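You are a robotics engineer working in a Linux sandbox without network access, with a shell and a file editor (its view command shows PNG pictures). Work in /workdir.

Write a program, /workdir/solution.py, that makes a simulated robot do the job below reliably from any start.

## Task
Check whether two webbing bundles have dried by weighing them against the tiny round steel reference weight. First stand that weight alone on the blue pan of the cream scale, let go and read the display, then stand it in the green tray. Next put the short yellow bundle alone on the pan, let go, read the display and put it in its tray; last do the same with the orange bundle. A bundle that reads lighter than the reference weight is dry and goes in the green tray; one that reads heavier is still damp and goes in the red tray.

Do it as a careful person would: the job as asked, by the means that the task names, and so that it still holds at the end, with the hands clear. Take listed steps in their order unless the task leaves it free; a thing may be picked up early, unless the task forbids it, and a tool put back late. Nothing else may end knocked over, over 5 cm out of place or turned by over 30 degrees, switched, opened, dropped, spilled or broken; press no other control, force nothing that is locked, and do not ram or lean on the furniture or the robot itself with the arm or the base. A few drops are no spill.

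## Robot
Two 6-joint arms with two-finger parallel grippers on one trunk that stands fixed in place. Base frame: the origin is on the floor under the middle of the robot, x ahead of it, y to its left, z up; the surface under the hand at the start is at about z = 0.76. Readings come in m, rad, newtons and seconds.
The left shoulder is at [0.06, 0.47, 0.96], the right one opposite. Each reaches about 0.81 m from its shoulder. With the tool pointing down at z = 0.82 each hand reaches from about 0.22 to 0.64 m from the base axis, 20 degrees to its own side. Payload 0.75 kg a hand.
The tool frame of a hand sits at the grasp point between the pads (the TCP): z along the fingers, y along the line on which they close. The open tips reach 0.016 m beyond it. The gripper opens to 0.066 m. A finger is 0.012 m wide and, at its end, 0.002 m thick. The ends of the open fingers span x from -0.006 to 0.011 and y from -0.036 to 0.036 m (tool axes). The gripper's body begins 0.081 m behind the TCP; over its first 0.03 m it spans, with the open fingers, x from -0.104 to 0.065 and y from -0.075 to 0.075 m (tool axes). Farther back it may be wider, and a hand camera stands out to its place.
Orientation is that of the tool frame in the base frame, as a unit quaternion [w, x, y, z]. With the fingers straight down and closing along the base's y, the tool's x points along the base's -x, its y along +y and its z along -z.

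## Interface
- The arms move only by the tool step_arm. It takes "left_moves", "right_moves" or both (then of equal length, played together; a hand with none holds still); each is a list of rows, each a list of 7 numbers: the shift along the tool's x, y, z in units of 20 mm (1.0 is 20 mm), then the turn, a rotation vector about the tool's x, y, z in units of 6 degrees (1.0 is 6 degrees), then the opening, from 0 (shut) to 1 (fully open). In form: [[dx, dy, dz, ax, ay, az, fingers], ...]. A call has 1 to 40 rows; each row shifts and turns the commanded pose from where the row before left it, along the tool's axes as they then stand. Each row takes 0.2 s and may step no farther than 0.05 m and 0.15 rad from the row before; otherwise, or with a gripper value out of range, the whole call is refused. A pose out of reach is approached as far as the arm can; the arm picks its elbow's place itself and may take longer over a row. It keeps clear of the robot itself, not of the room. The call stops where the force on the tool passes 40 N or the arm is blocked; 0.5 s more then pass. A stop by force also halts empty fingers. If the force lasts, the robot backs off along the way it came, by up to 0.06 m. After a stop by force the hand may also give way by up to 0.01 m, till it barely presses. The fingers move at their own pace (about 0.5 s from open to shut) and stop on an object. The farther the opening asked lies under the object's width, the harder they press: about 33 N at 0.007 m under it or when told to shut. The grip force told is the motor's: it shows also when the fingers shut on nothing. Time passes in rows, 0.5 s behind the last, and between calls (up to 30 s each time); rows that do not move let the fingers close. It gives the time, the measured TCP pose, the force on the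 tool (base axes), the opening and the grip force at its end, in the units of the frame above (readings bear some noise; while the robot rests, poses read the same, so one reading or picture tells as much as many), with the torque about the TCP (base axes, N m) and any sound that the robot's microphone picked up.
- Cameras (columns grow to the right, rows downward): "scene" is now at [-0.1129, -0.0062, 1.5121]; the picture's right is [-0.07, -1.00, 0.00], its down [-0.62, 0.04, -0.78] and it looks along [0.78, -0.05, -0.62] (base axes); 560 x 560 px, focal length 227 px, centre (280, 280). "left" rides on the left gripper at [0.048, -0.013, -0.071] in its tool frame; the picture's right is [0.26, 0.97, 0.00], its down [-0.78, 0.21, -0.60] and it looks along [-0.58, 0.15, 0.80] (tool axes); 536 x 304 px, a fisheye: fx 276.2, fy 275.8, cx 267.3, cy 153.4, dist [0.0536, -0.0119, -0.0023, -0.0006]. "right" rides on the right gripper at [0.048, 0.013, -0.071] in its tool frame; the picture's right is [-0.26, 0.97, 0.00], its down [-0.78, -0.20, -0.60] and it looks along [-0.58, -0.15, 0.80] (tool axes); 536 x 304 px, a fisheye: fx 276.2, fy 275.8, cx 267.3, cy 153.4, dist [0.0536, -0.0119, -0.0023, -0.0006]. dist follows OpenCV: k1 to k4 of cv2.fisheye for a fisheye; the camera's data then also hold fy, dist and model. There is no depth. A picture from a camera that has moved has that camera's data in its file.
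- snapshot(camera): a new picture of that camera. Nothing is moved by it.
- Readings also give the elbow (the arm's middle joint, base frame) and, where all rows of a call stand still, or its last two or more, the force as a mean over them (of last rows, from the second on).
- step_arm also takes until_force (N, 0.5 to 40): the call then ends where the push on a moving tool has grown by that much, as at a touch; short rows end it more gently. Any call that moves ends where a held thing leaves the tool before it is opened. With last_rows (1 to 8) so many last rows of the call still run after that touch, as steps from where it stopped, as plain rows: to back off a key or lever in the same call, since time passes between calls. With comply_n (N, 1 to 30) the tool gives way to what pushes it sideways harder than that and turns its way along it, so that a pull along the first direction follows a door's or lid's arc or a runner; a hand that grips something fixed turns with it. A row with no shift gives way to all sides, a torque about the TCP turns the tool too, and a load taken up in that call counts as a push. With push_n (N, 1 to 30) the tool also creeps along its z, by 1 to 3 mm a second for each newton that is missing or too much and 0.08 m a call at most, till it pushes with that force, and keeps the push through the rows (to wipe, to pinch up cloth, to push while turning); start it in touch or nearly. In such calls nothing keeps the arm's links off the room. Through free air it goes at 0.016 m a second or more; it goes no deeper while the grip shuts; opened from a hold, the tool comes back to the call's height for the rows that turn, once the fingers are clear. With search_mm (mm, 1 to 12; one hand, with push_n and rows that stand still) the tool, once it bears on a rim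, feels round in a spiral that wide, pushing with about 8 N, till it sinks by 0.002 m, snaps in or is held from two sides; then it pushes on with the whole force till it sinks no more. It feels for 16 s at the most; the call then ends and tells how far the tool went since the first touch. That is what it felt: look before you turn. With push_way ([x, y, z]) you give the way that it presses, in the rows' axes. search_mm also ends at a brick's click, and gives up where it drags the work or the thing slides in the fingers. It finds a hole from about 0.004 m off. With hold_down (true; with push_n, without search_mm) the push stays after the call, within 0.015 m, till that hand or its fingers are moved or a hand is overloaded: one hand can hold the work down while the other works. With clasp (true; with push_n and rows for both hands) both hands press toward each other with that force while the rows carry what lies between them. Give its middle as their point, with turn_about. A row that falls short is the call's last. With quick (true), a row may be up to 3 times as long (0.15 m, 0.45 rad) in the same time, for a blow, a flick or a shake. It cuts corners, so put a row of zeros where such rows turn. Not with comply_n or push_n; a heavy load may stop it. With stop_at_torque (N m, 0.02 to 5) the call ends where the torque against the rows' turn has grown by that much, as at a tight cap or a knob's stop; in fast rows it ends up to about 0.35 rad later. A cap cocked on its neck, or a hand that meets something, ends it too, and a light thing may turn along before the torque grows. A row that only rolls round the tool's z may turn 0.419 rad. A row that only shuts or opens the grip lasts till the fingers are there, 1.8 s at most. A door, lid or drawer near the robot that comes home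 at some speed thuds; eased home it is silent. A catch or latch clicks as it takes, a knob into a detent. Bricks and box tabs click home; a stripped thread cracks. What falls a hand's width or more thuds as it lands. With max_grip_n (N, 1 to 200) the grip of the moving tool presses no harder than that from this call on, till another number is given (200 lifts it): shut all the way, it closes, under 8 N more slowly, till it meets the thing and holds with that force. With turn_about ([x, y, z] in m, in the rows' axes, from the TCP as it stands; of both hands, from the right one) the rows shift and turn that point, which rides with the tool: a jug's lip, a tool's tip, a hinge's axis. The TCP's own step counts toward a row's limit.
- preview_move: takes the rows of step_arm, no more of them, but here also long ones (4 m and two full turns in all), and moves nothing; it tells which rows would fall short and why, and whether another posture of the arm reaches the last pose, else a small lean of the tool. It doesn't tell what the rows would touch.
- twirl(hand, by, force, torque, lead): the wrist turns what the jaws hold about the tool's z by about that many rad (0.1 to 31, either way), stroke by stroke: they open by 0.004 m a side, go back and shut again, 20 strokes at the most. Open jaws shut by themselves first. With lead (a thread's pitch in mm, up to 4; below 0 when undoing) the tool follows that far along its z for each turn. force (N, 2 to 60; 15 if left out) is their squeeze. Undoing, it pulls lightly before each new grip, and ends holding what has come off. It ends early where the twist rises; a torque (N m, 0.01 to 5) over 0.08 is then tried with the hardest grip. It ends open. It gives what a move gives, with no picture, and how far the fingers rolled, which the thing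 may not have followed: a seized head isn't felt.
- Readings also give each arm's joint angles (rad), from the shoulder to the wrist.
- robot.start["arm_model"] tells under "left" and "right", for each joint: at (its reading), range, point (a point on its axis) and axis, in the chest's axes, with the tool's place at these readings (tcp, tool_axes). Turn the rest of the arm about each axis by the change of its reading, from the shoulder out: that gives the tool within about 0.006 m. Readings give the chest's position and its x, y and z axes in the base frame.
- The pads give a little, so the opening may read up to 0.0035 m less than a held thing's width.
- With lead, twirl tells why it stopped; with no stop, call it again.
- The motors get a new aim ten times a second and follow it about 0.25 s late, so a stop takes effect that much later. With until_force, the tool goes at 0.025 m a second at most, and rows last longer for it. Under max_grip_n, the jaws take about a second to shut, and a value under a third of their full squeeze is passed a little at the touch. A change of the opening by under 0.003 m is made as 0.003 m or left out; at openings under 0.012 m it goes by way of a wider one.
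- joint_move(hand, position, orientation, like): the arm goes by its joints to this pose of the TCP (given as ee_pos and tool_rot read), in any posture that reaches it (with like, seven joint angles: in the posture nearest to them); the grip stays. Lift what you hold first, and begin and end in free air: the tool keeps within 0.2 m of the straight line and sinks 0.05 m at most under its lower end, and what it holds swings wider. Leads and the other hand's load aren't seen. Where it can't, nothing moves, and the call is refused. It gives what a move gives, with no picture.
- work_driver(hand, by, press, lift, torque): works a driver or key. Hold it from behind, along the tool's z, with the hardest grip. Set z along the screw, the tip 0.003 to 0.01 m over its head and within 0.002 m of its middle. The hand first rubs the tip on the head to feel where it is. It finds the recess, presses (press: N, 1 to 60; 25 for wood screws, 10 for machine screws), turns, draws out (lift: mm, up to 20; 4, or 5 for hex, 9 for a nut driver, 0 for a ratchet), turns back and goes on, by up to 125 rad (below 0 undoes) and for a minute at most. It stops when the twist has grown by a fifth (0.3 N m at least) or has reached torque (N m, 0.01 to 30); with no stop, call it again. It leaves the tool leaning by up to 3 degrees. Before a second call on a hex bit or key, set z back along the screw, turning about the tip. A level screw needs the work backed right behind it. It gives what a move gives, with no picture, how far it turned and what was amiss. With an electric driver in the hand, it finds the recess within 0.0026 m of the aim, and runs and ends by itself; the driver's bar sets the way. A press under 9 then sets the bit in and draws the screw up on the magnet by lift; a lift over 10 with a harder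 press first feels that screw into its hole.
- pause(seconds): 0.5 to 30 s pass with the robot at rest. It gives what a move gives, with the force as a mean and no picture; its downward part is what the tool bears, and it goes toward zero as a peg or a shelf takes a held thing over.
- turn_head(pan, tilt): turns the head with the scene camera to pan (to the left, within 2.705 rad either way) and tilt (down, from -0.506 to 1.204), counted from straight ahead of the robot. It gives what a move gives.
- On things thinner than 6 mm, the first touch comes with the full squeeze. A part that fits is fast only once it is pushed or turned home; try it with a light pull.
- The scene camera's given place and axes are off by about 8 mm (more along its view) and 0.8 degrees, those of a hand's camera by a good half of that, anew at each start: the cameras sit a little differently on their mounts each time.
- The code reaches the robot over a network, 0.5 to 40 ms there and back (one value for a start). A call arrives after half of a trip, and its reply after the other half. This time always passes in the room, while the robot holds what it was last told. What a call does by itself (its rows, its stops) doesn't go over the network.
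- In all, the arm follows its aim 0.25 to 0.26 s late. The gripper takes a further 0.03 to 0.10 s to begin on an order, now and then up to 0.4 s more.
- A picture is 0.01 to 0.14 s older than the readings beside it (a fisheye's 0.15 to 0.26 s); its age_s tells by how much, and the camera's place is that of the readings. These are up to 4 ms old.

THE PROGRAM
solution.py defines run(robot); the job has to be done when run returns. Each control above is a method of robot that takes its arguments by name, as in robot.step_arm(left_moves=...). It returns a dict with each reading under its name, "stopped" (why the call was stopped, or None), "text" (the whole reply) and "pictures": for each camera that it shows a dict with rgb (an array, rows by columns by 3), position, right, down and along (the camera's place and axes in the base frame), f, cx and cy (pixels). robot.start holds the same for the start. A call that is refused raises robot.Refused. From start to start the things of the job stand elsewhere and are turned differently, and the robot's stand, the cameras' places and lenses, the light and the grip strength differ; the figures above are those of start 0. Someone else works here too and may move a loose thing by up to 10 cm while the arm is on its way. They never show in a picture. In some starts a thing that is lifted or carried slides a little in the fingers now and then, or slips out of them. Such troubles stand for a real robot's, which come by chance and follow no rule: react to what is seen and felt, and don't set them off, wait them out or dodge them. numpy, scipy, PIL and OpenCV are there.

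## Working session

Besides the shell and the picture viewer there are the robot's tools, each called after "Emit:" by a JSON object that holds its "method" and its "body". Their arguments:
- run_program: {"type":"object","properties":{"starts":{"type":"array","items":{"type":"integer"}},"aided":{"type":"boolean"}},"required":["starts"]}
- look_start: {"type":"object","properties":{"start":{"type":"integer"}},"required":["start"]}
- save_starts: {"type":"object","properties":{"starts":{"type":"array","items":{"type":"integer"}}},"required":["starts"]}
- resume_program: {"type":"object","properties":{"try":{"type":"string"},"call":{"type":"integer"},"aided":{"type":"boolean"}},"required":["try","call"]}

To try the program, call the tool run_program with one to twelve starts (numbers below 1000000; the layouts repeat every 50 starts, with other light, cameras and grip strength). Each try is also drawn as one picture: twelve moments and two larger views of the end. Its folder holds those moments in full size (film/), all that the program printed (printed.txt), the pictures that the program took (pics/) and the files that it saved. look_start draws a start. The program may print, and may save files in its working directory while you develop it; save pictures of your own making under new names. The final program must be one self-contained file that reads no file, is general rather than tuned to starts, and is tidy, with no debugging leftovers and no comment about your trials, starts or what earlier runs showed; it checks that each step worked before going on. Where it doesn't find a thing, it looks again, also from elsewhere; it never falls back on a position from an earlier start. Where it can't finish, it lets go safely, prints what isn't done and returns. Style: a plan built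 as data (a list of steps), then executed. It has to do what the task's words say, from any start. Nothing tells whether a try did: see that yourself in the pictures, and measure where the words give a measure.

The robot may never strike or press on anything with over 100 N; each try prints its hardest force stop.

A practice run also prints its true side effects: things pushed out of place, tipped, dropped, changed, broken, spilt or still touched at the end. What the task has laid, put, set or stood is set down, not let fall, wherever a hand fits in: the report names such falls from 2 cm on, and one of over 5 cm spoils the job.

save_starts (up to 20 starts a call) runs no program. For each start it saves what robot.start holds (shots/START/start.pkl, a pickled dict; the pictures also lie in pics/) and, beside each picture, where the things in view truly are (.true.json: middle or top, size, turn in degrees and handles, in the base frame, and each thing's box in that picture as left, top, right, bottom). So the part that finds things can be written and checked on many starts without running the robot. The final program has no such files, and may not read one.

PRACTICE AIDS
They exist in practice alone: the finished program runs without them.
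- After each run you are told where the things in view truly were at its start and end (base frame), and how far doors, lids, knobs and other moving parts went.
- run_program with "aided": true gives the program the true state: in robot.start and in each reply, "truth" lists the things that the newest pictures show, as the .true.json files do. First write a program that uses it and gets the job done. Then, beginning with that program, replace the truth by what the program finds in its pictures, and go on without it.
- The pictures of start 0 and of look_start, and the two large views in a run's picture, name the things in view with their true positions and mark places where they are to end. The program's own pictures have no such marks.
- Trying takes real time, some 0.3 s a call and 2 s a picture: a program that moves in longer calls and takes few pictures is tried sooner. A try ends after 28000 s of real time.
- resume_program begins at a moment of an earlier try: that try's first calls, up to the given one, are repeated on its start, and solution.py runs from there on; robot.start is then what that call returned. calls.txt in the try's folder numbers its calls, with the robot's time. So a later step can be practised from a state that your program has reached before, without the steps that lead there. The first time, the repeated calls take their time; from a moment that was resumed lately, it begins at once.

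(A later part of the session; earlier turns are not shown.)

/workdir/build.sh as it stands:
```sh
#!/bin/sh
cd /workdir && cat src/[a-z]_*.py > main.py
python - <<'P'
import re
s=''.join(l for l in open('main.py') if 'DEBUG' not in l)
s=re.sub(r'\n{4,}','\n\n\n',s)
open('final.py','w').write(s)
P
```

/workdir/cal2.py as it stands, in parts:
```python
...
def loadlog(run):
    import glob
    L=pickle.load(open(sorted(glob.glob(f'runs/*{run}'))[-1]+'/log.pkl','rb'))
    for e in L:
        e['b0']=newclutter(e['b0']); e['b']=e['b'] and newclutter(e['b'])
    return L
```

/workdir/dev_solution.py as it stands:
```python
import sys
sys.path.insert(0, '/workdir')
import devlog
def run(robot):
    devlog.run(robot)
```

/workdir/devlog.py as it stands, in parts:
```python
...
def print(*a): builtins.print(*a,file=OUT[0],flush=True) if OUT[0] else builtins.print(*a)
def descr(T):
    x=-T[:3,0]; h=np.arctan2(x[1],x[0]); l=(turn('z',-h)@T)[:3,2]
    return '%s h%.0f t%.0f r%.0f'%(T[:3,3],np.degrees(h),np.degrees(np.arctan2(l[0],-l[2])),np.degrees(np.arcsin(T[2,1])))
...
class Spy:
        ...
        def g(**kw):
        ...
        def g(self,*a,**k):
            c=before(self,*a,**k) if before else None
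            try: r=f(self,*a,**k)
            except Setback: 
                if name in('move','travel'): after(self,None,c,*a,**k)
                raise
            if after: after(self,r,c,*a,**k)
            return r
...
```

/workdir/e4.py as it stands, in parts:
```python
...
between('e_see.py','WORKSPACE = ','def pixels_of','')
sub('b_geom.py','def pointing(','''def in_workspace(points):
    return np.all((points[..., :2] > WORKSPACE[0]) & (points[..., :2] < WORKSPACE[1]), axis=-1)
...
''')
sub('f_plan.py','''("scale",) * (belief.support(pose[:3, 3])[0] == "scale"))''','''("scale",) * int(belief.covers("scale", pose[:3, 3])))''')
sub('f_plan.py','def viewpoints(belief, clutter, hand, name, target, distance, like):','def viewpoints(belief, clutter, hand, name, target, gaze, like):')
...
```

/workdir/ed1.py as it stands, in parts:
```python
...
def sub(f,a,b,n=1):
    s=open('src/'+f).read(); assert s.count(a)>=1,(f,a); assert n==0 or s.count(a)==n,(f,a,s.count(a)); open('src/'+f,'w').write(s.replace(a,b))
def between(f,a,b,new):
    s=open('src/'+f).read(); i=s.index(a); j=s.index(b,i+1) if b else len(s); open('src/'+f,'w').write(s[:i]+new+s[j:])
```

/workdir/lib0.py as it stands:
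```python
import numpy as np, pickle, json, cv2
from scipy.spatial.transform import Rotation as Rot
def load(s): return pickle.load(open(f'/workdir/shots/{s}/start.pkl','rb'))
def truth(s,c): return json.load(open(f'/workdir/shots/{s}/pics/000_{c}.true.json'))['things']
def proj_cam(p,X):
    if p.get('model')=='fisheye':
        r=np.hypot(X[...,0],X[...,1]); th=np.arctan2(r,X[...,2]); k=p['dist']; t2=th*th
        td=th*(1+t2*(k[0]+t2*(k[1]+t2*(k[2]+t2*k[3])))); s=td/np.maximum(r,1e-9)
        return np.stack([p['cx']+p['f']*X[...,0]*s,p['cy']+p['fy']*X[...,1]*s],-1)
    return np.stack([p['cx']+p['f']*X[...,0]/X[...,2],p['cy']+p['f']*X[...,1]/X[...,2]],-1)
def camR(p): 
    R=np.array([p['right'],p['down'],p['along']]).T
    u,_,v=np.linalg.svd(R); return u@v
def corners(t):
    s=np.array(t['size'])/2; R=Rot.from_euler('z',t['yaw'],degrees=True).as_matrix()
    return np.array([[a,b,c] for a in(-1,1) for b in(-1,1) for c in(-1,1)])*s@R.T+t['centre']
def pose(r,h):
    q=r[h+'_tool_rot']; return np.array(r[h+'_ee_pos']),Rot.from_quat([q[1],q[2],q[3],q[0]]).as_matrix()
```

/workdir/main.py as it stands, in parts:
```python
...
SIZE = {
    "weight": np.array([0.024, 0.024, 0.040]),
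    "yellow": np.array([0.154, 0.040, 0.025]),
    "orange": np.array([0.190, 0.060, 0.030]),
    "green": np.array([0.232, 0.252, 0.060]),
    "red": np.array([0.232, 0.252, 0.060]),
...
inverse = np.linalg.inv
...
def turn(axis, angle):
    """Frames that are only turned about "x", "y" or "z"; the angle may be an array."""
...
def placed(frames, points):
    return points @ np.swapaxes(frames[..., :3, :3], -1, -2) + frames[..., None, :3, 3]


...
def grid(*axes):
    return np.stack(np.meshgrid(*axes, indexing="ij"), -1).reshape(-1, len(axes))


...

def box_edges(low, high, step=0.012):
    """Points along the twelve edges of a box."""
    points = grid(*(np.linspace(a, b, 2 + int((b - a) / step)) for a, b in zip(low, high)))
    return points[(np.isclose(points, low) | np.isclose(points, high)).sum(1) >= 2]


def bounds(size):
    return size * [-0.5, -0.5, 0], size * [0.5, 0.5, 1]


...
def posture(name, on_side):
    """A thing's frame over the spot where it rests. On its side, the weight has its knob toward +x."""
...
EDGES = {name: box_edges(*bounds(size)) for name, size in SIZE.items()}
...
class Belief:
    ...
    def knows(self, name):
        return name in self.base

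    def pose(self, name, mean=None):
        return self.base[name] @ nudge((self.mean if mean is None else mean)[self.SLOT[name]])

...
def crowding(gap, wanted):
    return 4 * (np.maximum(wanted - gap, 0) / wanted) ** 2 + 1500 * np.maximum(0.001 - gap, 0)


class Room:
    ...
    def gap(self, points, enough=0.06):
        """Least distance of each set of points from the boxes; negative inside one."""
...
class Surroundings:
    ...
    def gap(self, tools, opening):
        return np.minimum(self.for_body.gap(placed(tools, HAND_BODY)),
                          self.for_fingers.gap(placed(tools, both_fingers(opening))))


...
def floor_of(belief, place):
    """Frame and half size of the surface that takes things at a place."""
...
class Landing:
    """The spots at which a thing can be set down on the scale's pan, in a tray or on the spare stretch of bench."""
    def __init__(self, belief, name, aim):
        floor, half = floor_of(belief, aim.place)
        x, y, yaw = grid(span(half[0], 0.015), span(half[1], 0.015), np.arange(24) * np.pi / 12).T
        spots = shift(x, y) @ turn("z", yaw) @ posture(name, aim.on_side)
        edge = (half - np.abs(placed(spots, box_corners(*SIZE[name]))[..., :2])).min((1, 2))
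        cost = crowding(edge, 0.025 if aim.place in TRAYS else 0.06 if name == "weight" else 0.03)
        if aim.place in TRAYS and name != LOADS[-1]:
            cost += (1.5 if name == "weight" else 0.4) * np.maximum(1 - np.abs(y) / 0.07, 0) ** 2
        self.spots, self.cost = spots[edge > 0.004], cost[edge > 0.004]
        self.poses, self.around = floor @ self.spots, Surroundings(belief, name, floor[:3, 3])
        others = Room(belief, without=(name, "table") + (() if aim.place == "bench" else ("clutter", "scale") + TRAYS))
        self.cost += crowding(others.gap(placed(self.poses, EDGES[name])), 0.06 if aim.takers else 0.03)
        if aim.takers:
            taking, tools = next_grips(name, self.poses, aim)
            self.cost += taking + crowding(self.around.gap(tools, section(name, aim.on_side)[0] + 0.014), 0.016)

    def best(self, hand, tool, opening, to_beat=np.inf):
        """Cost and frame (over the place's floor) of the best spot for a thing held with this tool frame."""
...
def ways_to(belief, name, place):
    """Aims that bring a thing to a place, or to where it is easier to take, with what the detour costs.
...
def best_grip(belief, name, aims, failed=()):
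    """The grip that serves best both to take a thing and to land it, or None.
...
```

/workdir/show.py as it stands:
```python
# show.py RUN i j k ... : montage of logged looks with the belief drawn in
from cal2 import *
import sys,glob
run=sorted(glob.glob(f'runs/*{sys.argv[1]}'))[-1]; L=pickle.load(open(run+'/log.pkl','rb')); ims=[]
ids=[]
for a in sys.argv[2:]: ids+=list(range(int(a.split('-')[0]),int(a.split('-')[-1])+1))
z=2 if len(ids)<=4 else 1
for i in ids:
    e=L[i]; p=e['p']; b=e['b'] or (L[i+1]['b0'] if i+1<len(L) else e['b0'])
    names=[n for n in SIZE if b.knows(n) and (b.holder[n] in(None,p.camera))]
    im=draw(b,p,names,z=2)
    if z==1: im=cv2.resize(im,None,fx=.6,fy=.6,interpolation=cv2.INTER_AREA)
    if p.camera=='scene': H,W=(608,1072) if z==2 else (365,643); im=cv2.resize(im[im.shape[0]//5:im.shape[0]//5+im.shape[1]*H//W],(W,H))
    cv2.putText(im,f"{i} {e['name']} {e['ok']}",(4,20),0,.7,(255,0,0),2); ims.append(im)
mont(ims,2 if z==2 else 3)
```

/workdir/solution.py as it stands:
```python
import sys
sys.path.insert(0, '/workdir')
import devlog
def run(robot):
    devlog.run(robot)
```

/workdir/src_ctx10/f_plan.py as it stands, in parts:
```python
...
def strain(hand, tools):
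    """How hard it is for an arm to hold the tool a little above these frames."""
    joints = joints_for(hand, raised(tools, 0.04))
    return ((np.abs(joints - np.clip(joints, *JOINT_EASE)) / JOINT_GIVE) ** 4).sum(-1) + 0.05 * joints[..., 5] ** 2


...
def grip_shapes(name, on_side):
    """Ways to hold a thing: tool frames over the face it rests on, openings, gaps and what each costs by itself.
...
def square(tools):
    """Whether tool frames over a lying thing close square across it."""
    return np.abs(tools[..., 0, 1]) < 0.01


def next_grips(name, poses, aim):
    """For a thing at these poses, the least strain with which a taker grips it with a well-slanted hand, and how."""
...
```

```bash
cd /workdir; cp dev_solution.py solution.py; sed -n '/orange: reads/,$p' runs/027_start38/dev.txt | cut -c1-180 | grep -v "look.* ok change \[-\?[0-3]\.[0-9] -\?[0-3]\.[0-9] -\?[0-3]\.[0-9]\]" | head -84
```

```text
>> orange: reads 160 g
 grip orange left [0.565 0.08  0.89 ] h-0 t40 r-0 op66 gap3 off-14 C7.4 ('scale', ('right',), False)
 #243 l trav [0.443 0.064 1.004] h-0 t20 r0 err [0.5 1.3 3.2] rot [-0.2 -0.3 -0.3] F[-14.0 21.4 -9.0] op65.9
 #244   look65 orange ok change [-7.1 -1.2 3.8] [0.3 0.2 -0.4] true-err [4.0 10.5 0.0] z0.879 -0.5 [('o', 0.016, 0.93, True)] 0.2s
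 grip orange left [0.565 0.08  0.89 ] h-1 t40 r0 op66 gap3 off-14 C7.5 ('scale', ('right',), False)
 #247 l trav [0.502 0.08  0.965] h-1 t40 r0 err [0.1 -0.8 1.4] rot [0.1 -0.1 -0.4] F[8.1 -11.6 2.9] op65.9
 #248   look67 orange ok change [2.9 8.2 0.6] [0.7 0.1 1.0] true-err [3.8 10.7 0.0] z0.879 -0.3 [('o', 0.016, 0.94, True)] 0.2s
 #249 l move [0.565 0.08  0.935] h-0 t40 r0 err [0.0 -0.0 1.9] rot [0.1 0.2 -0.4] F[-18.0 19.2 -2.4] op65.9
 #251 l move [0.565 0.08  0.92 ] h-0 t40 r0 err [0.4 0.0 2.1] rot [0.0 0.0 -0.3] F[2.3 -4.2 5.8] op65.9
 #253 l move [0.565 0.08  0.904] h-0 t40 r0 err [0.7 -0.2 0.5] rot [-0.0 -0.2 0.1] F[3.4 -4.4 5.8] op65.9
 #254 l move [0.565 0.08  0.89 ] h-0 t40 r0 err [0.6 0.5 -0.6] rot [-0.2 -0.2 0.0] F[3.3 -4.0 6.2] op65.9
 #256 l move [0.566 0.08  0.919] h-1 t40 r0 err [-1.6 -0.3 -7.5] rot [-0.1 0.6 0.2] F[-2.5 3.3 -10.3] op55.0
 #259 l trav [0.525 0.01  0.944] h-90 t41 r0 err [1.0 2.2 -9.9] rot [-0.2 1.2 -0.4] F[4.4 -3.3 3.2] op55.0
 #261 l move [0.526 0.01  0.924] h-90 t41 r0 err [0.7 1.2 -2.2] rot [0.0 0.5 0.2] F[7.3 -6.3 4.2] op55.0
 #271 touch err 6.9 F[-7.9 5.9 -4.3]
 #271 let go [0.527 0.012 0.891] h-90 t41 r1 thing [ 0.525 -0.003  0.865] tilt 0.6
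 #273 l move [0.527 0.012 0.931] h-90 t41 r1 err [0.5 -0.1 2.6] rot [-0.2 0.2 0.4] F[-5.0 3.1 -7.7] op65.9
 #276 l trav [0.27 0.42 1.08] h-0 t0 r0 err [2.5 -0.8 1.5] rot [0.3 -0.6 0.1] F[7.8 -0.4 2.9] op65.9
 grip orange right [ 0.524 -0.006  0.89 ] h90 t40 r-0 op66 gap3 off4 C7.2 ('green', (), False)
 #280 r trav [ 0.505 -0.133  0.995] h90 t20 r0 err [1.2 -1.9 -0.9] rot [0.2 0.0 0.2] F[4.7 2.6 6.3] op65.9
 #281   look74 orange ok change [12.5 -2.8 0.2] [-0.7 0.1 1.2] true-err [2.2 9.3 0.0] z0.879 -1.0 [('o', 0.016, 0.91, True)] 0.2s
 grip orange right [ 0.523 -0.006  0.89 ] h90 t40 r-0 op66 gap3 off4 C7.1 ('green', (), False)
 #284 r trav [ 0.523 -0.069  0.965] h90 t40 r-0 err [0.4 -1.4 -3.7] rot [-0.0 0.4 0.0] F[-21.2 -11.1 -4.0] op65.9
 #285   look76 orange ok change [-2.9 -6.4 -1.9] [-0.6 -0.1 0.7] true-err [1.9 9.4 0.0] z0.879 -0.9 [('o', 0.016, 0.93, True)] 0.2s
 #287 r move [ 0.523 -0.007  0.935] h90 t40 r-0 err [-0.5 -0.7 -2.2] rot [-0.4 0.2 -0.0] F[-17.4 -13.1 0.3] op65.9
 #289 r move [ 0.522 -0.008  0.92 ] h90 t40 r-0 err [-0.2 0.6 0.3] rot [0.2 -0.1 -0.4] F[6.5 4.6 4.5] op65.9
 #291 r move [ 0.522 -0.008  0.904] h90 t40 r-0 err [0.9 0.5 3.2] rot [0.2 -0.2 -0.3] F[0.3 -0.5 5.3] op65.9
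 #292 r move [ 0.522 -0.008  0.89 ] h90 t40 r-0 err [0.5 0.8 3.5] rot [0.3 -0.4 -0.2] F[2.8 2.1 4.9] op65.9
 #294 r move [ 0.522 -0.007  0.923] h90 t41 r-0 err [-0.6 -1.3 -2.4] rot [-0.1 0.3 0.2] F[-0.5 -0.5 -9.8] op55.0
 #296 r trav [ 0.44  -0.316  0.958] h88 t41 r0 err [2.9 0.9 -2.2] rot [-0.1 0.2 0.0] F[12.5 1.9 -3.0] op55.0
 #298 r trav [ 0.44  -0.316  0.888] h88 t41 r0 err [2.0 0.7 1.2] rot [0.2 0.1 -0.3] F[0.8 0.0 4.2] op55.0
 #300 r move [ 0.441 -0.316  0.813] h88 t41 r0 err [4.1 1.0 4.9] rot [0.3 -0.9 -0.2] F[-0.2 -2.3 11.4] op55.0
 #301   look82 orange FAIL change [0.0 -0.0 0.0] [0.0 0.0 -0.0] true-err [4.7 6.2 0.9] z0.803 TILT15/0 0.8 [('o', 0.016, 0.33, True)] 0.3s
>> setback: orange has shifted in the fingers on its way down
 #302 r move [ 0.445 -0.315  0.898] h89 t42 r-0 err [1.0 1.1 0.3] rot [-0.2 -0.1 -0.3] F[0.9 1.9 -12.0] op55.0
 #304   look83 orange FAIL change [0.0 -0.0 0.0] [0.0 0.0 -0.0] true-err [4.3 6.2 1.8] z0.883 TILT15/0 0.2 [('o', 0.016, 0.29, True)] 0.3s
 #305 r trav [ 0.579 -0.021  0.948] h44 t41 r-0 err [0.1 -1.8 -3.2] rot [0.1 0.2 0.4] F[2.3 1.7 4.8] op55.0
 #306   look84 orange FAIL change [0.0 -0.0 0.0] [0.0 0.0 -0.0] true-err [-4.0 13.0 6.9] z0.924 TILT12/0 -0.9 [('o', 0.016, 0.32, True)] 0.3s
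 #307 r move [ 0.579 -0.021  0.928] h44 t41 r-0 err [0.2 -0.8 -1.9] rot [0.3 0.2 0.2] F[3.6 1.9 4.7] op55.0
 #317 touch err 6.4 F[-15.0 -11.9 -3.9]
 #317 let go [ 0.58  -0.022  0.895] h44 t41 r-0 thing [ 0.583 -0.019  0.865] tilt 0.1
 #319 r move [ 0.581 -0.02   0.936] h43 t41 r0 err [0.9 0.3 2.6] rot [0.2 0.1 0.1] F[11.2 8.3 -4.8] op65.9
 #321 r trav [ 0.27 -0.42  1.08] h-0 t0 r0 err [3.2 3.6 3.3] rot [-0.5 -0.4 -0.1] F[8.5 3.8 5.4] op65.9
 grip orange right [ 0.586 -0.016  0.89 ] h44 t40 r0 op66 gap3 off-6 C6.0 ('green', (), False)
 #325 r trav [ 0.476 -0.1    0.995] h45 t20 r0 err [-1.8 -0.1 5.5] rot [-0.4 -0.3 0.1] F[-4.3 -5.1 -2.5] op65.9
 #326   look87 orange ok change [4.7 9.1 2.3] [0.6 -0.2 -0.6] true-err [-5.4 11.7 0.0] z0.879 0.1 [('o', 0.016, 0.92, True)] 0.2s
 grip orange right [ 0.585 -0.016  0.89 ] h44 t40 r0 op66 gap3 off-6 C5.9 ('green', (), False)
 #329 r trav [ 0.54  -0.06   0.965] h44 t40 r0 err [-0.4 1.4 8.0] rot [-0.1 -0.6 0.1] F[6.0 4.0 2.5] op65.9
 #330   look89 orange ok change [-4.6 -3.8 -1.0] [-0.1 0.5 0.1] true-err [-5.8 11.3 -0.0] z0.879 0.8 [('o', 0.016, 0.93, True)] 0.2s
 #331 r move [ 0.585 -0.017  0.935] h45 t40 r0 err [-0.1 0.1 1.5] rot [-0.0 -0.0 0.4] F[-9.7 -9.5 2.7] op65.9
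 #333 r move [ 0.585 -0.017  0.92 ] h45 t40 r0 err [0.2 1.5 4.2] rot [-0.5 -0.4 0.0] F[2.6 3.4 5.7] op65.9
 #335 r move [ 0.585 -0.017  0.904] h45 t40 r0 err [0.5 -1.0 -0.6] rot [0.3 0.2 0.1] F[4.0 2.2 5.7] op65.9
 #336 r move [ 0.585 -0.017  0.89 ] h45 t40 r0 err [0.5 -1.3 0.8] rot [0.4 0.0 0.2] F[0.8 -0.8 5.1] op65.9
 #338 r move [ 0.585 -0.018  0.92 ] h45 t40 r-0 err [-1.2 -0.9 -5.9] rot [-0.1 0.7 -0.1] F[2.2 1.3 -11.0] op55.0
 #340 r trav [ 0.442 -0.307  0.955] h89 t41 r0 err [1.3 -0.8 -0.9] rot [-0.2 0.3 -0.1] F[0.3 0.7 4.5] op55.0
 #342 r trav [ 0.442 -0.307  0.885] h88 t41 r0 err [-0.1 -0.7 -0.3] rot [0.3 0.0 0.1] F[1.8 -0.2 4.1] op55.0
 #344 r move [ 0.442 -0.307  0.81 ] h88 t41 r-0 err [5.4 -1.3 6.8] rot [1.1 -0.3 0.0] F[-6.7 -5.0 12.2] op55.0
 #345   look95 orange FAIL change [-0.0 0.0 -0.0] [0.0 0.0 -0.0] true-err [6.1 6.2 2.6] z0.803 TILT14/0 0.6 [('o', 0.016, 0.49, True)] 0.3s
>> setback: orange has shifted in the fingers on its way down
 #346 r move [ 0.447 -0.308  0.897] h88 t41 r-1 err [3.0 0.1 1.5] rot [0.3 0.4 -0.3] F[0.4 -0.3 -12.4] op55.0
 #348   look96 orange FAIL change [-0.0 0.0 -0.0] [0.0 0.0 -0.0] true-err [5.6 6.1 4.5] z0.882 TILT14/1 0.7 [('o', 0.016, 0.47, True)] 0.3s
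 #349 r trav [ 0.57  -0.014  0.945] h59 t41 r-1 err [-0.8 -1.8 -10.7] rot [-0.5 1.5 0.2] F[-10.2 -9.2 1.4] op55.0
 #350   look97 orange FAIL change [-0.0 0.0 -0.0] [0.0 0.0 -0.0] true-err [-1.8 7.2 2.4] z0.921 TILT13/1 0.6 [('o', 0.016, 0.29, True)] 0.3s
 #351 r move [ 0.57  -0.014  0.925] h59 t41 r-1 err [0.1 0.3 -1.1] rot [-0.2 -0.1 -0.3] F[1.9 1.2 5.2] op55.0
 #361 touch err 3.5 F[8.8 6.0 -2.9]
 #361 let go [ 0.572 -0.013  0.893] h58 t42 r-1 thing [ 0.569 -0.016  0.867] tilt 1.0
 #363 r move [ 0.571 -0.012  0.933] h58 t42 r-0 err [-0.4 1.2 2.9] rot [-0.3 -0.4 -0.2] F[1.6 1.5 -9.0] op65.9
 #365 r trav [ 0.27 -0.42  1.08] h-0 t0 r0 err [4.3 1.0 0.9] rot [-0.1 -0.7 0.0] F[7.5 2.1 2.0] op65.9
 grip orange right [ 0.572 -0.012  0.89 ] h60 t40 r0 op66 gap3 off-6 C5.9 ('green', (), False)
 #369 r trav [ 0.488 -0.121  0.995] h60 t20 r0 err [0.3 -2.1 8.6] rot [0.8 -0.7 0.4] F[-11.5 -9.4 -3.8] op65.9
 #370   look100 orange ok change [6.5 8.7 0.5] [0.3 -0.4 -0.8] true-err [-3.0 7.2 -0.0] z0.879 0.6 [('o', 0.016, 0.91, True)] 0.2s
 grip orange right [ 0.572 -0.012  0.89 ] h60 t40 r0 op66 gap3 off-6 C5.9 ('green', (), False)
 #373 r trav [ 0.54  -0.066  0.965] h60 t40 r0 err [1.5 -0.7 7.6] rot [0.6 -0.8 -0.1] F[6.6 3.8 3.5] op65.9
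 #374   look102 orange ok change [-5.2 -5.5 -1.1] [-0.0 0.1 0.2] true-err [-3.5 6.6 -0.0] z0.879 1.3 [('o', 0.016, 0.92, True)] 0.2s
 #375 r move [ 0.571 -0.012  0.935] h60 t40 r0 err [-0.1 -1.5 -2.6] rot [0.3 0.2 -0.1] F[-21.2 -17.7 -0.9] op65.9
 #377 r move [ 0.571 -0.013  0.92 ] h60 t40 r0 err [1.6 0.1 3.3] rot [0.2 -0.4 -0.2] F[3.1 3.9 5.9] op65.9
 #379 r move [ 0.571 -0.012  0.92 ] h60 t40 r-0 err [-0.3 -0.5 -1.8] rot [-0.1 0.2 0.4] F[-11.6 -8.7 2.2] op65.9
 #381 r move [ 0.571 -0.012  0.904] h60 t40 r0 err [1.1 1.4 3.3] rot [0.2 -0.1 0.3] F[2.9 2.7 5.5] op65.9
 #382 r move [ 0.571 -0.012  0.89 ] h60 t40 r0 err [1.6 0.3 3.1] rot [0.3 -0.4 0.1] F[2.7 2.9 6.3] op65.9
 #384 r move [ 0.573 -0.012  0.923] h60 t40 r-0 err [0.6 -0.3 -2.3] rot [0.0 0.2 0.2] F[14.6 12.2 -7.1] op55.0
 #386 r trav [ 0.444 -0.304  0.958] h89 t41 r0 err [0.8 0.2 -1.4] rot [0.2 0.2 -0.2] F[1.4 0.6 5.0] op55.0
 #388 r trav [ 0.444 -0.304  0.888] h89 t41 r0 err [0.8 -2.2 -0.2] rot [0.1 0.4 0.1] F[1.4 -1.3 4.9] op55.0
 #390 r move [ 0.444 -0.304  0.813] h89 t41 r0 err [3.2 0.0 6.1] rot [0.6 -0.3 -0.0] F[-0.6 -3.7 12.8] op55.0
 #391   look109 orange FAIL change [0.0 0.0 0.0] [0.0 -0.0 -0.0] true-err [3.6 2.6 2.9] z0.802 TILT14/0 0.0 [('o', 0.016, 0.48, True)] 0.3s
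```

```bash
cd /workdir && sed -n '/#296 r trav/,/#301/p' runs/027_start38/dev.txt | cut -c1-180; python show.py 027_start38 80 81 82 94; python - <<'P'
from cal2 import *
from devlog import *
L=loadlog('027_start38')
for i in (5,20,40,79,80,81,82,93,94,95):
    e=L[i]; b=e['b'] or e['b0']
    print(i,[(t['name'],np.round(t['centre'],3).tolist(),t.get('yaw')) for t in e['truth'] if t['name'] in('pass tray','check weight')], 'belief',b.pose('green')[:3,3],np.degrees(np.arctan2(*b.pose('green')[1::-1,0])).round(1), b.pose('weight')[:3,3] if b.knows('weight') else '')
P
```

```text
 #296 r trav [ 0.44  -0.316  0.958] h88 t41 r0 err [2.9 0.9 -2.2] rot [-0.1 0.2 0.0] F[12.5 1.9 -3.0] op55.0
 #297   look80 orange ok change [0.0 -0.0 -0.0] [-0.1 0.1 0.0] true-err [6.2 2.8 -0.3] z0.942 -0.0 [('o', 0.016, 0.94, True)] 0.4s
 #298 r trav [ 0.44  -0.316  0.888] h88 t41 r0 err [2.0 0.7 1.2] rot [0.2 0.1 -0.3] F[0.8 0.0 4.2] op55.0
 #299   look81 orange ok change [0.0 0.0 -0.0] [-0.1 0.0 0.1] true-err [3.8 7.2 1.4] z0.877 0.4 [('o', 0.016, 0.93, True)] 0.4s
 #300 r move [ 0.441 -0.316  0.813] h88 t41 r0 err [4.1 1.0 4.9] rot [0.3 -0.9 -0.2] F[-0.2 -2.3 11.4] op55.0
 #301   look82 orange FAIL change [0.0 -0.0 0.0] [0.0 0.0 -0.0] true-err [4.7 6.2 0.9] z0.803 TILT15/0 0.8 [('o', 0.016, 0.33, True)] 0.3s
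5 [('check weight', [0.399, -0.533, 0.78], 64.0), ('pass tray', [0.45, -0.33, 0.79], 90.0)] belief [ 0.45  -0.326  0.76 ] 179.7 [ 0.399 -0.528  0.76 ]
20 [('check weight', [0.538, -0.062, 0.884], 51.0), ('pass tray', [0.45, -0.33, 0.79], 90.0)] belief [ 0.45  -0.325  0.76 ] 179.7 [ 0.536 -0.059  0.864]
40 [('check weight', [0.441, -0.25, 0.784], 97.0), ('pass tray', [0.452, -0.328, 0.79], 90.0)] belief [ 0.451 -0.325  0.76 ] 179.7 [ 0.441 -0.246  0.764]
79 [('check weight', [0.441, -0.25, 0.784], 97.0), ('pass tray', [0.452, -0.328, 0.79], 90.0)] belief [ 0.453 -0.327  0.76 ] 178.9 [ 0.443 -0.248  0.764]
80 [('check weight', [0.441, -0.25, 0.784], 97.0), ('pass tray', [0.452, -0.328, 0.79], 90.0)] belief [ 0.453 -0.327  0.76 ] 178.9 [ 0.443 -0.248  0.764]
81 [('check weight', [0.441, -0.25, 0.784], 97.0), ('pass tray', [0.452, -0.328, 0.79], 90.0)] belief [ 0.454 -0.327  0.76 ] 178.9 [ 0.443 -0.248  0.764]
82 [('check weight', [0.443, -0.248, 0.784], 97.0), ('pass tray', [0.453, -0.327, 0.79], 90.0)] belief [ 0.454 -0.327  0.76 ] 178.9 [ 0.443 -0.248  0.764]
93 [('check weight', [0.443, -0.248, 0.784], 97.0), ('pass tray', [0.453, -0.327, 0.79], 90.0)] belief [ 0.455 -0.326  0.76 ] 179.2 [ 0.443 -0.248  0.764]
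94 [('check weight', [0.443, -0.248, 0.784], 97.0), ('pass tray', [0.453, -0.327, 0.79], 90.0)] belief [ 0.455 -0.326  0.76 ] 179.4 [ 0.443 -0.248  0.764]
95 [('check weight', [0.446, -0.244, 0.784], 97.0), ('pass tray', [0.455, -0.326, 0.79], 89.0)] belief [ 0.455 -0.326  0.76 ] 179.4 [ 0.443 -0.248  0.764]
```

View /workdir/v/m.png

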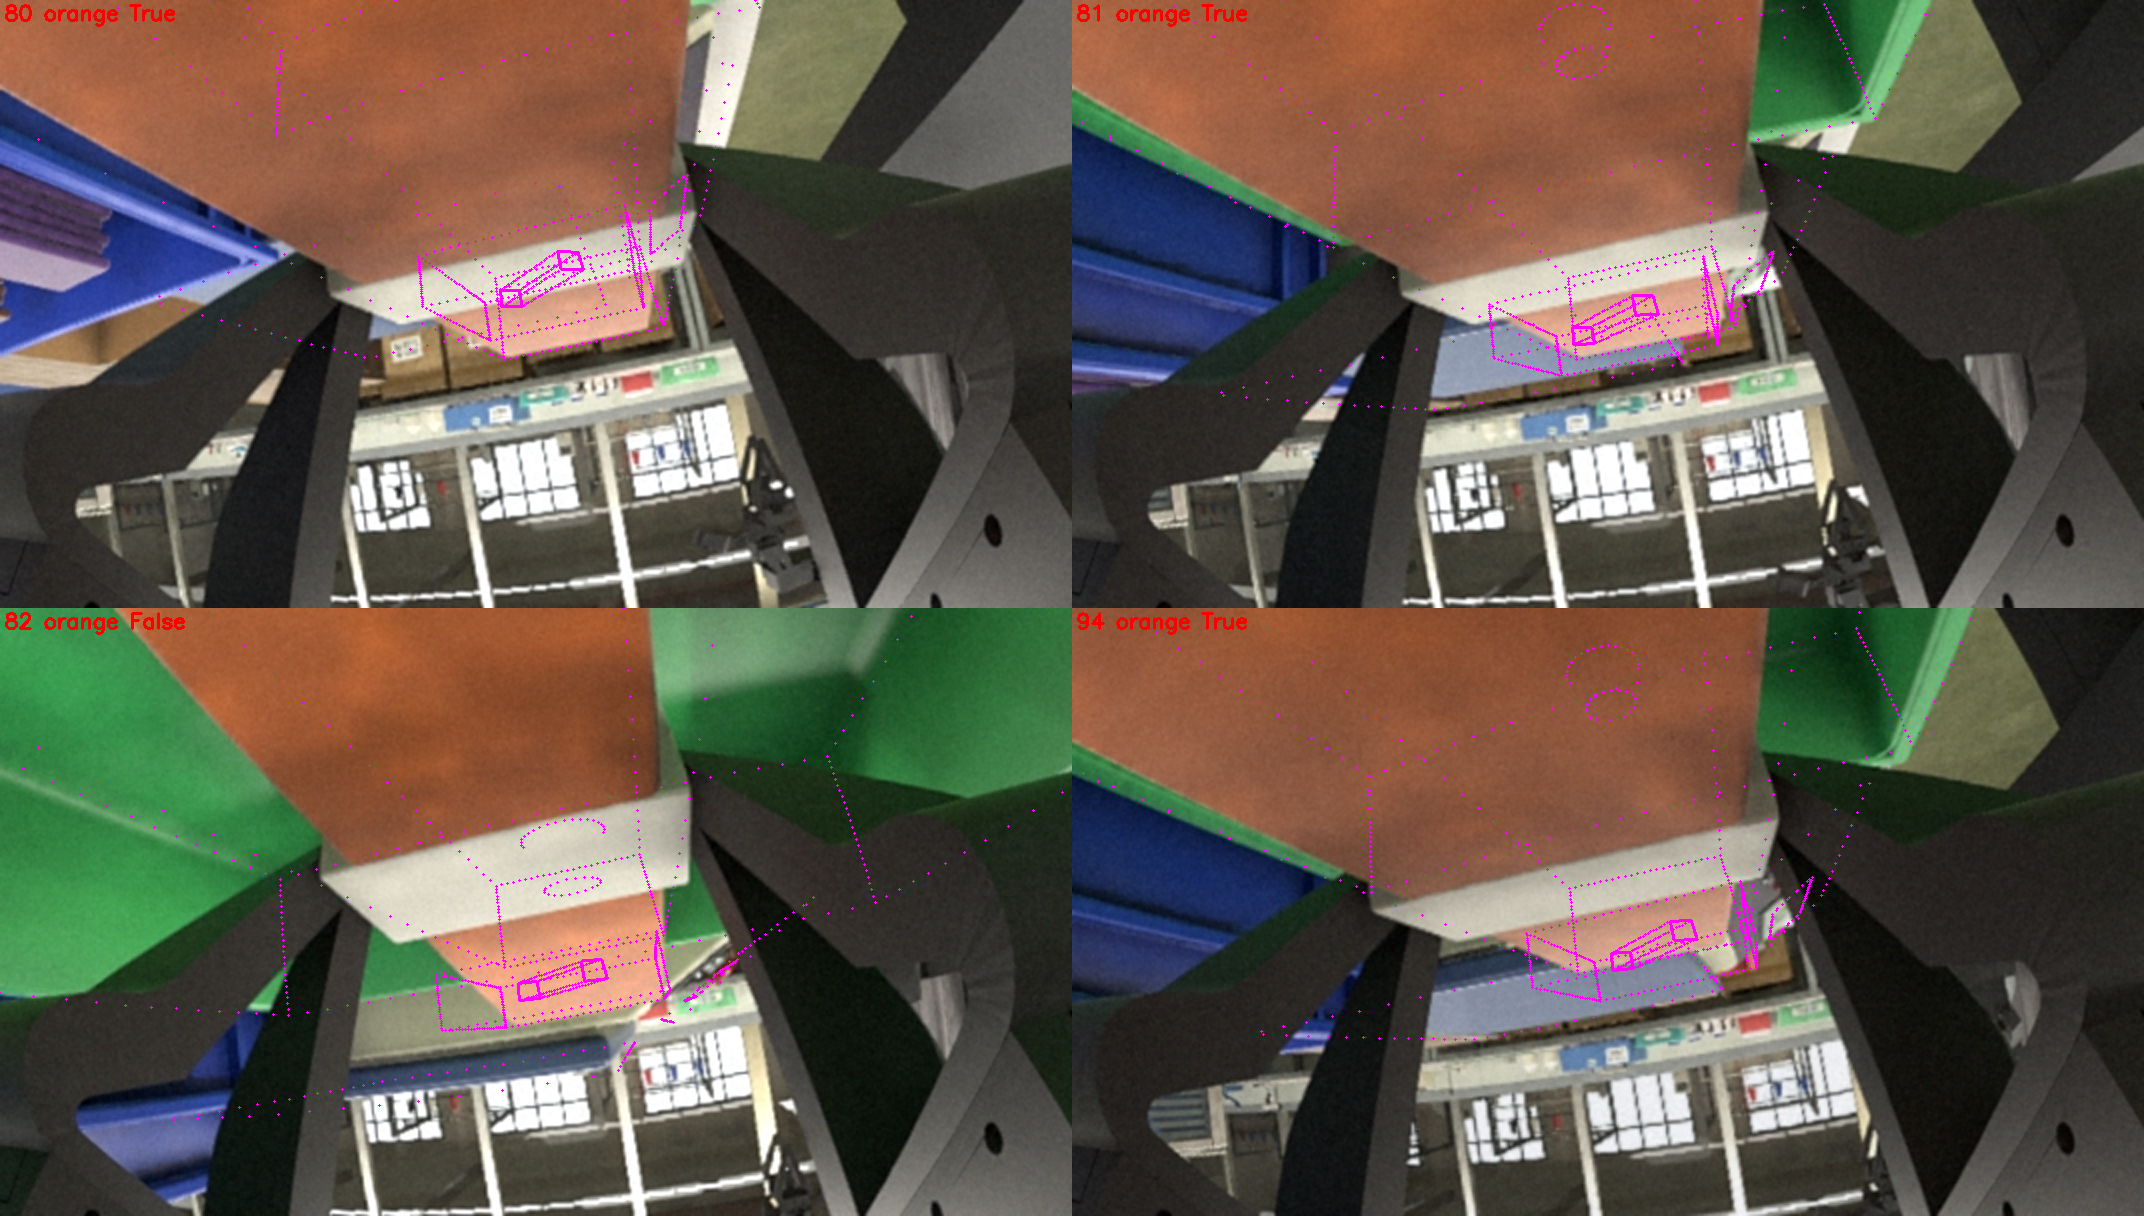

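```bash
cd /workdir && python - <<'P'
from ed1 import *
sub('b_geom.py','''def box_edges(low, high, step=0.012):
    """Points along the twelve edges of a box."""
    points = grid(*(np.linspace(a, b, 2 + int((b - a) / step)) for a, b in zip(low, high)))
''','''def box_points(low, high, step):
    """Points all through a box."""
    return grid(*(np.linspace(a, b, 2 + int((b - a) / step)) for a, b in zip(low, high)))


def box_edges(low, high, step=0.012):
    """Points along the twelve edges of a box."""
    points = box_points(low, high, step)
''')
sub('f_plan.py','''        self.cost += crowding(others.gap(placed(self.poses, EDGES[name])), 0.06 if aim.takers else 0.03)
''','''        solid = placed(self.poses, box_points(*bounds(SIZE[name]), 0.014))
        self.cost += crowding(others.gap(solid), 0.06 if aim.takers else 0.03)
''')
P
./build.sh; cat t_plan.py | head -50; cat > t_x.py <<'P'
from cal2 import *
from devlog import *
import main,time,sys
L=loadlog('027_start43'); b=[e for e in L if e['name']=='orange' and e['ok']][-1]['b']
main.HOPELESS=500
for aim in ways_to(b,'orange','green'):
    t=time.time(); g=best_grip(b,'orange',{aim:0})
    if g:
        l=Landing(b,'orange',aim); c,s=l.best(g.hand,g.tool,g.opening); P=floor_of(b,aim.place)[0]@s
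        print(aim,g.hand,'%.1f'%g.cost,descr(b.pose('orange')@g.tool),'land %.1f min %.1f'%(c,l.cost.min()),descr(P@g.tool),P[:3,3],'%.1fs'%(time.time()-t))
P
python t_x.py
```

```text
from main import *
import main,json,time,sys
from dev import find
np.set_printoptions(suppress=True,precision=3,linewidth=200)
def world(s):
    T=sum([json.load(open(f'shots/{s}/pics/000_{c}.true.json'))['things'] for c in ('scene','left','right')],[]); b=Belief()
    for n,tn in (('green','green pass tray'),('red','red reject tray')):
        t=find(T,tn)['top']; b.reset(n,shift(t[0],t[1],.76),np.full(6,3e-4))
    t=find(T,'counting scale pan')['top']; b.reset('scale',shift(t[0]-.055,t[1],.76),np.full(6,3e-4)); dy=t[1]-.043
    for n,L in (('yellow',.154),('orange',.19)):
        t=find(T,'webbing bundle',L); b.reset(n,shift(*t['centre'][:2],.76)@turn('z',np.radians(t['yaw'])),np.full(6,3e-4))
    t=find(T,'check weight'); b.reset('weight',shift(*t['centre'][:2],.76),np.full(6,3e-4))
    b.clutter=np.array([[(.265,-.28+dy-.86),(.76,-.28+dy-.46)],[(.558,-.75+dy),(.76,-.15+dy)]])
    return b
def descr(T):
    z=T[:3,2]; x=-T[:3,0]; h=np.arctan2(x[1],x[0]); l=(turn('z',-h)@T)[:3,2]
    return '%s hd%4.0f tilt%3.0f roll%3.0f'%(T[:3,3],np.degrees(h),np.degrees(np.arctan2(l[0],-l[2])),np.degrees(np.arcsin(T[2,1])))
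def step(b,n,pl,quiet=False):
    used=Counter()
    for k in range(5):
        t=time.time(); hf='left' if b.pose(pl)[1,3]>b.pose('scale')[1,3] else 'right'
        g=best_grip(b,n,{a:c*(1+used[a]) for a,c in ways_to(b,n,pl).items()})
        if not g: print('  ',n,pl,'NONE',b.pose(n)[:3,3],b.pose(n)[:3,2],round(time.time()-t,1)); return None
        L=Landing(b,n,g.aim); P=b.pose(n)@g.tool; c,sp=L.best(g.hand,g.tool,g.opening); F=floor_of(b,g.aim.place)[0]; Q=F@sp@g.tool; used[g.aim]+=1
        gp=Surroundings(b,n,b.pose(n)[:3,3]).gap(P,g.opening)
        if not quiet: print('  ',n[:3],pl[:3],'S'*g.aim.on_side+g.aim.place[:3]+'*'*len(g.aim.takers),g.hand[0],'C%.1f'%g.cost,descr(P),'op%.0f clr%3.0f off%3.0f'%(g.opening*1e3,gp*1e3,g.tool[0,3]*1e3),'q6 %.1f'%joints_for(g.hand,P)[5],'->',descr(Q),'c%.1f clr%.0f'%(c,1e3*L.around.gap(Q,g.opening)),np.round(joints_for(g.hand,Q)[2:],1),'%.1fs'%(time.time()-t))
        b=b.supposing(n,F@sp)
        if b.covers(pl,b.pose(n)[:3,3]) and not b.toppled(n): return b
    print('LOOP')
if __name__=='__main__':
  for s in map(int,sys.argv[2:]):
    b=world(s); print(s,end=''); mode=sys.argv[1]
    if mode=='y':
        for n in BUNDLES: step(b,n,'scale')
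    elif mode in 'nx':
        for n,pl in [('weight','scale'),('weight','green'),('yellow','scale'),('yellow','green' if mode=='n' else 'red'),('orange','scale'),('orange','red' if mode=='n' else 'green')]: b=step(b,n,pl) or b
    else:
        rng=np.random.default_rng(s)
        for k in range(4):
            p={'t':b.pose('weight')[:2,3]+rng.uniform(-.04,.04,2),'p':b.pose('scale')[:2,3]+[.03,0]+rng.uniform(-.08,.08,2),'g':b.pose('green')[:2,3]+rng.uniform(-.088,.088,2),'s':b.pose('scale')[:2,3]+[rng.uniform(-.13,.02),-.177+rng.uniform(-.004,.004)],'G':b.pose('scale')[:2,3]+[rng.uniform(-.13,.02),-.177+rng.uniform(-.009,.009)]}[mode]
            step(b.supposing('weight',shift(*p,0)@turn('z',rng.uniform(0,6.28))@(np.eye(4) if mode=='G' else posture('weight',True))),'weight',{'t':'scale','p':['scale','green'][k%2],'g':['scale','green'][k%2],'s':'green','G':'green'}[mode])
Aim(place='green', takers=(), on_side=False) right 39.1 [0.517 0.106 0.89 ] h89 t10 r-0 land 0.5 min 0.1 [ 0.444 -0.232  0.79 ] h44 t10 r-0 [ 0.45  -0.226  0.764] 0.8s
Aim(place='scale', takers=('right',), on_side=False) left 22.8 [0.518 0.119 0.89 ] h-91 t40 r0 land 20.6 min 19.4 [0.524 0.071 0.89 ] h-106 t40 r0 [0.523 0.067 0.864] 0.3s
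Aim(place='bench', takers=('left', 'right'), on_side=False) right 33.0 [0.513 0.071 0.895] h100 t39 r-14 land 0.5 min 0.2 [ 0.421 -0.501  0.791] h-79 t39 r-14 [ 0.417 -0.545  0.76 ] 1.5s
```

```bash
cd /workdir && python t_plan.py x 0 38 43 44 > v/x0.txt; python - <<'P'
from ed1 import *
between('f_plan.py','def next_grips','def floor_of','''def next_grips(name, poses, aim):
    """For a thing at these poses, the least cost at which a taker grips it with a well-slanted hand, and how."""
    tools, _, _, cost = grip_shapes(name, aim.on_side)
    if name == "weight" and aim.on_side:
        tools = tools[(np.abs(tools[:, 0, 2] + 0.63) < 0.06) & square(tools)]
        cost = np.zeros(len(tools))
    else:
        plain = (tools[:, 2, 2] > -0.9) & (np.abs(tools[:, 2, 1]) < 0.01) & (cost < cost.min() + 3.5)
        tools, cost = np.concatenate(turn("z", [[0], [np.pi]]) @ tools[plain]), np.tile(cost[plain] - cost[plain].min(), 2)
    footings = poses @ inverse(posture(name, aim.on_side))
    costs = cost[:, None] + [np.min([strain(hand, footings @ tool) for hand in aim.takers], axis=0) for tool in tools]
    return costs.min(0), footings @ tools[costs.argmin(0)]


''')
P
./build.sh; python t_x.py; python t_plan.py x 0 38 43 44 > v/x1.txt; grep -v wei v/x0.txt | cut -c1-200 | grep -c . ; grep "gre\|red\|LOOP" v/x1.txt | grep -v wei | cut -c1-200; echo; grep "gre\|red\|LOOP" v/x0.txt | grep -v wei | cut -c1-32 | tr '\n' ' '
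```

```text
Aim(place='green', takers=(), on_side=False) right 39.1 [0.517 0.106 0.89 ] h89 t10 r-0 land 0.5 min 0.1 [ 0.444 -0.232  0.79 ] h44 t10 r-0 [ 0.45  -0.226  0.764] 0.7s
Aim(place='scale', takers=('right',), on_side=False) left 7.5 [0.518 0.119 0.89 ] h-91 t40 r0 land 5.4 min 3.7 [0.524 0.071 0.89 ] h-106 t40 r0 [0.523 0.067 0.864] 0.4s
Aim(place='bench', takers=('left', 'right'), on_side=False) right 33.0 [0.513 0.071 0.895] h100 t39 r-14 land 0.5 min 0.2 [ 0.421 -0.501  0.791] h-79 t39 r-14 [ 0.417 -0.545  0.76 ] 1.5s
27
   yel red sca* r C5.5 [ 0.551 -0.054  0.89 ] hd  -0 tilt 40 roll  0 op64 clr 38 off 14 q6 1.2 -> [0.506 0.001 0.89 ] hd  90 tilt 40 roll  0 c0.7 clr38 [ 0.9  0.7  1.  -1.2] 1.6s
   yel red red l C1.1 [0.505 0.018 0.892] hd -93 tilt 30 roll  4 op66 clr 54 off -2 q6 1.1 -> [0.533 0.342 0.792] hd  42 tilt 30 roll  4 c0.4 clr32 [ 1.6  0.7  0.9 -1.7] 0.5s
   ora gre sca* l C7.9 [0.521 0.061 0.89 ] hd -90 tilt 40 roll  0 op66 clr 38 off  4 q6 1.3 -> [0.506 0.02  0.89 ] hd -90 tilt 40 roll  0 c1.8 clr38 [ 1.  -0.7  1.   1.2] 1.1s
   ora gre gre r C7.3 [0.506 0.011 0.89 ] hd  90 tilt 40 roll  0 op66 clr 38 off -4 q6 -1.1 -> [ 0.447 -0.292  0.79 ] hd -45 tilt 40 roll  0 c4.7 clr5 [ 1.9 -1.   0.9  2.2] 1.0s
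   yel red sca* r C5.4 [ 0.561 -0.09   0.892] hd   4 tilt 40 roll -4 op66 clr 37 off  4 q6 1.1 -> [0.505 0.002 0.892] hd  94 tilt 40 roll -4 c0.6 clr37 [ 1.   0.6  0.9 -1.2] 2.1s
   yel red red l C1.2 [0.505 0.018 0.892] hd -93 tilt 30 roll  4 op66 clr 54 off-12 q6 1.1 -> [0.525 0.285 0.792] hd  42 tilt 30 roll  4 c0.4 clr25 [ 1.5  0.6  1.  -1.7] 0.7s
   ora gre sca* l C7.4 [0.558 0.018 0.89 ] hd -60 tilt 40 roll  0 op66 clr 38 off-14 q6 0.6 -> [0.521 0.02  0.89 ] hd -90 tilt 40 roll  0 c1.2 clr38 [ 0.9 -0.7  1.   1.2] 0.9s
   ora gre gre r C7.8 [0.521 0.002 0.89 ] hd  90 tilt 40 roll  0 op66 clr 38 off  4 q6 -1.1 -> [ 0.447 -0.342  0.79 ] hd -45 tilt 40 roll  0 c4.6 clr5 [ 2.  -1.1  0.8  2.3] 1.0s
   yel red sca* r C6.5 [0.535 0.021 0.892] hd  34 tilt 40 roll -4 op66 clr 37 off 34 q6 0.5 -> [0.505 0.016 0.892] hd  94 tilt 40 roll -4 c0.8 clr40 [ 0.9  0.6  0.9 -1.2] 2.2s
   yel red red l C0.7 [0.505 0.067 0.89 ] hd  88 tilt-20 roll -4 op66 clr 60 off-16 q6 -2.1 -> [0.535 0.341 0.79 ] hd  13 tilt-20 roll -4 c0.1 clr29 [ 1.1 -0.2  1.4 -0.4] 0.6s
   ora gre sca* l C11.1 [0.521 0.11  0.89 ] hd -90 tilt 40 roll  0 op66 clr 38 off  4 q6 1.5 -> [0.522 0.068 0.89 ] hd-105 tilt 40 roll  0 c5.0 clr38 [ 0.9 -0.7  1.3  1.5] 1.0s
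   ora gre ben** r C8.9 [0.515 0.041 0.89 ] hd  75 tilt 40 roll  0 op66 clr 38 off-24 q6 -0.8 -> [ 0.444 -0.51   0.786] hd -90 tilt 40 roll  0 c0.5 clr38 [ 1.9 -0.8  1.   2.4] 1.5s
   ora gre gre r C2.1 [ 0.444 -0.536  0.786] hd -90 tilt 10 roll  0 op66 clr 40 off  1 q6 1.7 -> [ 0.464 -0.229  0.79 ] hd  60 tilt 10 roll  0 c0.4 clr23 [ 1.7  0.1  0.7 -0.6] 0.5s
   yel red sca* r C6.5 [0.535 0.021 0.892] hd  34 tilt 40 roll -4 op66 clr 37 off-34 q6 0.5 -> [0.505 0.016 0.892] hd  94 tilt 40 roll -4 c0.8 clr40 [ 0.9  0.6  0.9 -1.2] 2.3s
   yel red red l C0.7 [0.505 0.067 0.89 ] hd  88 tilt-20 roll -4 op66 clr 60 off 16 q6 -2.1 -> [0.535 0.341 0.79 ] hd  13 tilt-20 roll -4 c0.1 clr29 [ 1.1 -0.2  1.4 -0.4] 0.6s
   ora gre sca* l C11.1 [0.521 0.11  0.89 ] hd -90 tilt 40 roll  0 op66 clr 38 off  4 q6 1.5 -> [0.522 0.068 0.89 ] hd-105 tilt 40 roll  0 c5.0 clr38 [ 0.9 -0.7  1.3  1.5] 1.0s
   ora gre ben** r C8.9 [0.515 0.041 0.89 ] hd  75 tilt 40 roll  0 op66 clr 38 off-24 q6 -0.8 -> [ 0.444 -0.51   0.786] hd -90 tilt 40 roll  0 c0.5 clr38 [ 1.9 -0.8  1.   2.4] 1.5s
   ora gre gre r C2.1 [ 0.444 -0.536  0.786] hd -90 tilt 10 roll  0 op66 clr 40 off  1 q6 1.7 -> [ 0.464 -0.229  0.79 ] hd  60 tilt 10 roll  0 c0.4 clr23 [ 1.7  0.1  0.7 -0.6] 0.5s

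   yel red sca* r C5.2 [ 0.551 -    yel red red l C1.1 [0.505 0.0    ora gre sca* l C7.8 [0.521 0.    ora gre gre r C7.3 [0.506 0.0    yel red sca* r C5.1 [ 0.561 -    yel red red l C1.2 [0.505 0.0    ora gre sca* l C7.3 [0.558 0.    ora gre gre r C7.0 [ 0.521 -0    yel red sca* r C6.5 [0.535 0.    yel red red l C0.7 [0.505 0.0    ora gre sca* l C19.7 [0.521 0    ora gre ben** r C8.9 [0.515 0    ora gre gre r C2.1 [ 0.444 -0    yel red sca* r C6.5 [0.535 0.    yel red red l C0.7 [0.505 0.0    ora gre sca* l C19.7 [0.521 0    ora gre ben** r C8.9 [0.515 0    ora gre gre r C2.1 [ 0.444 -0 
```

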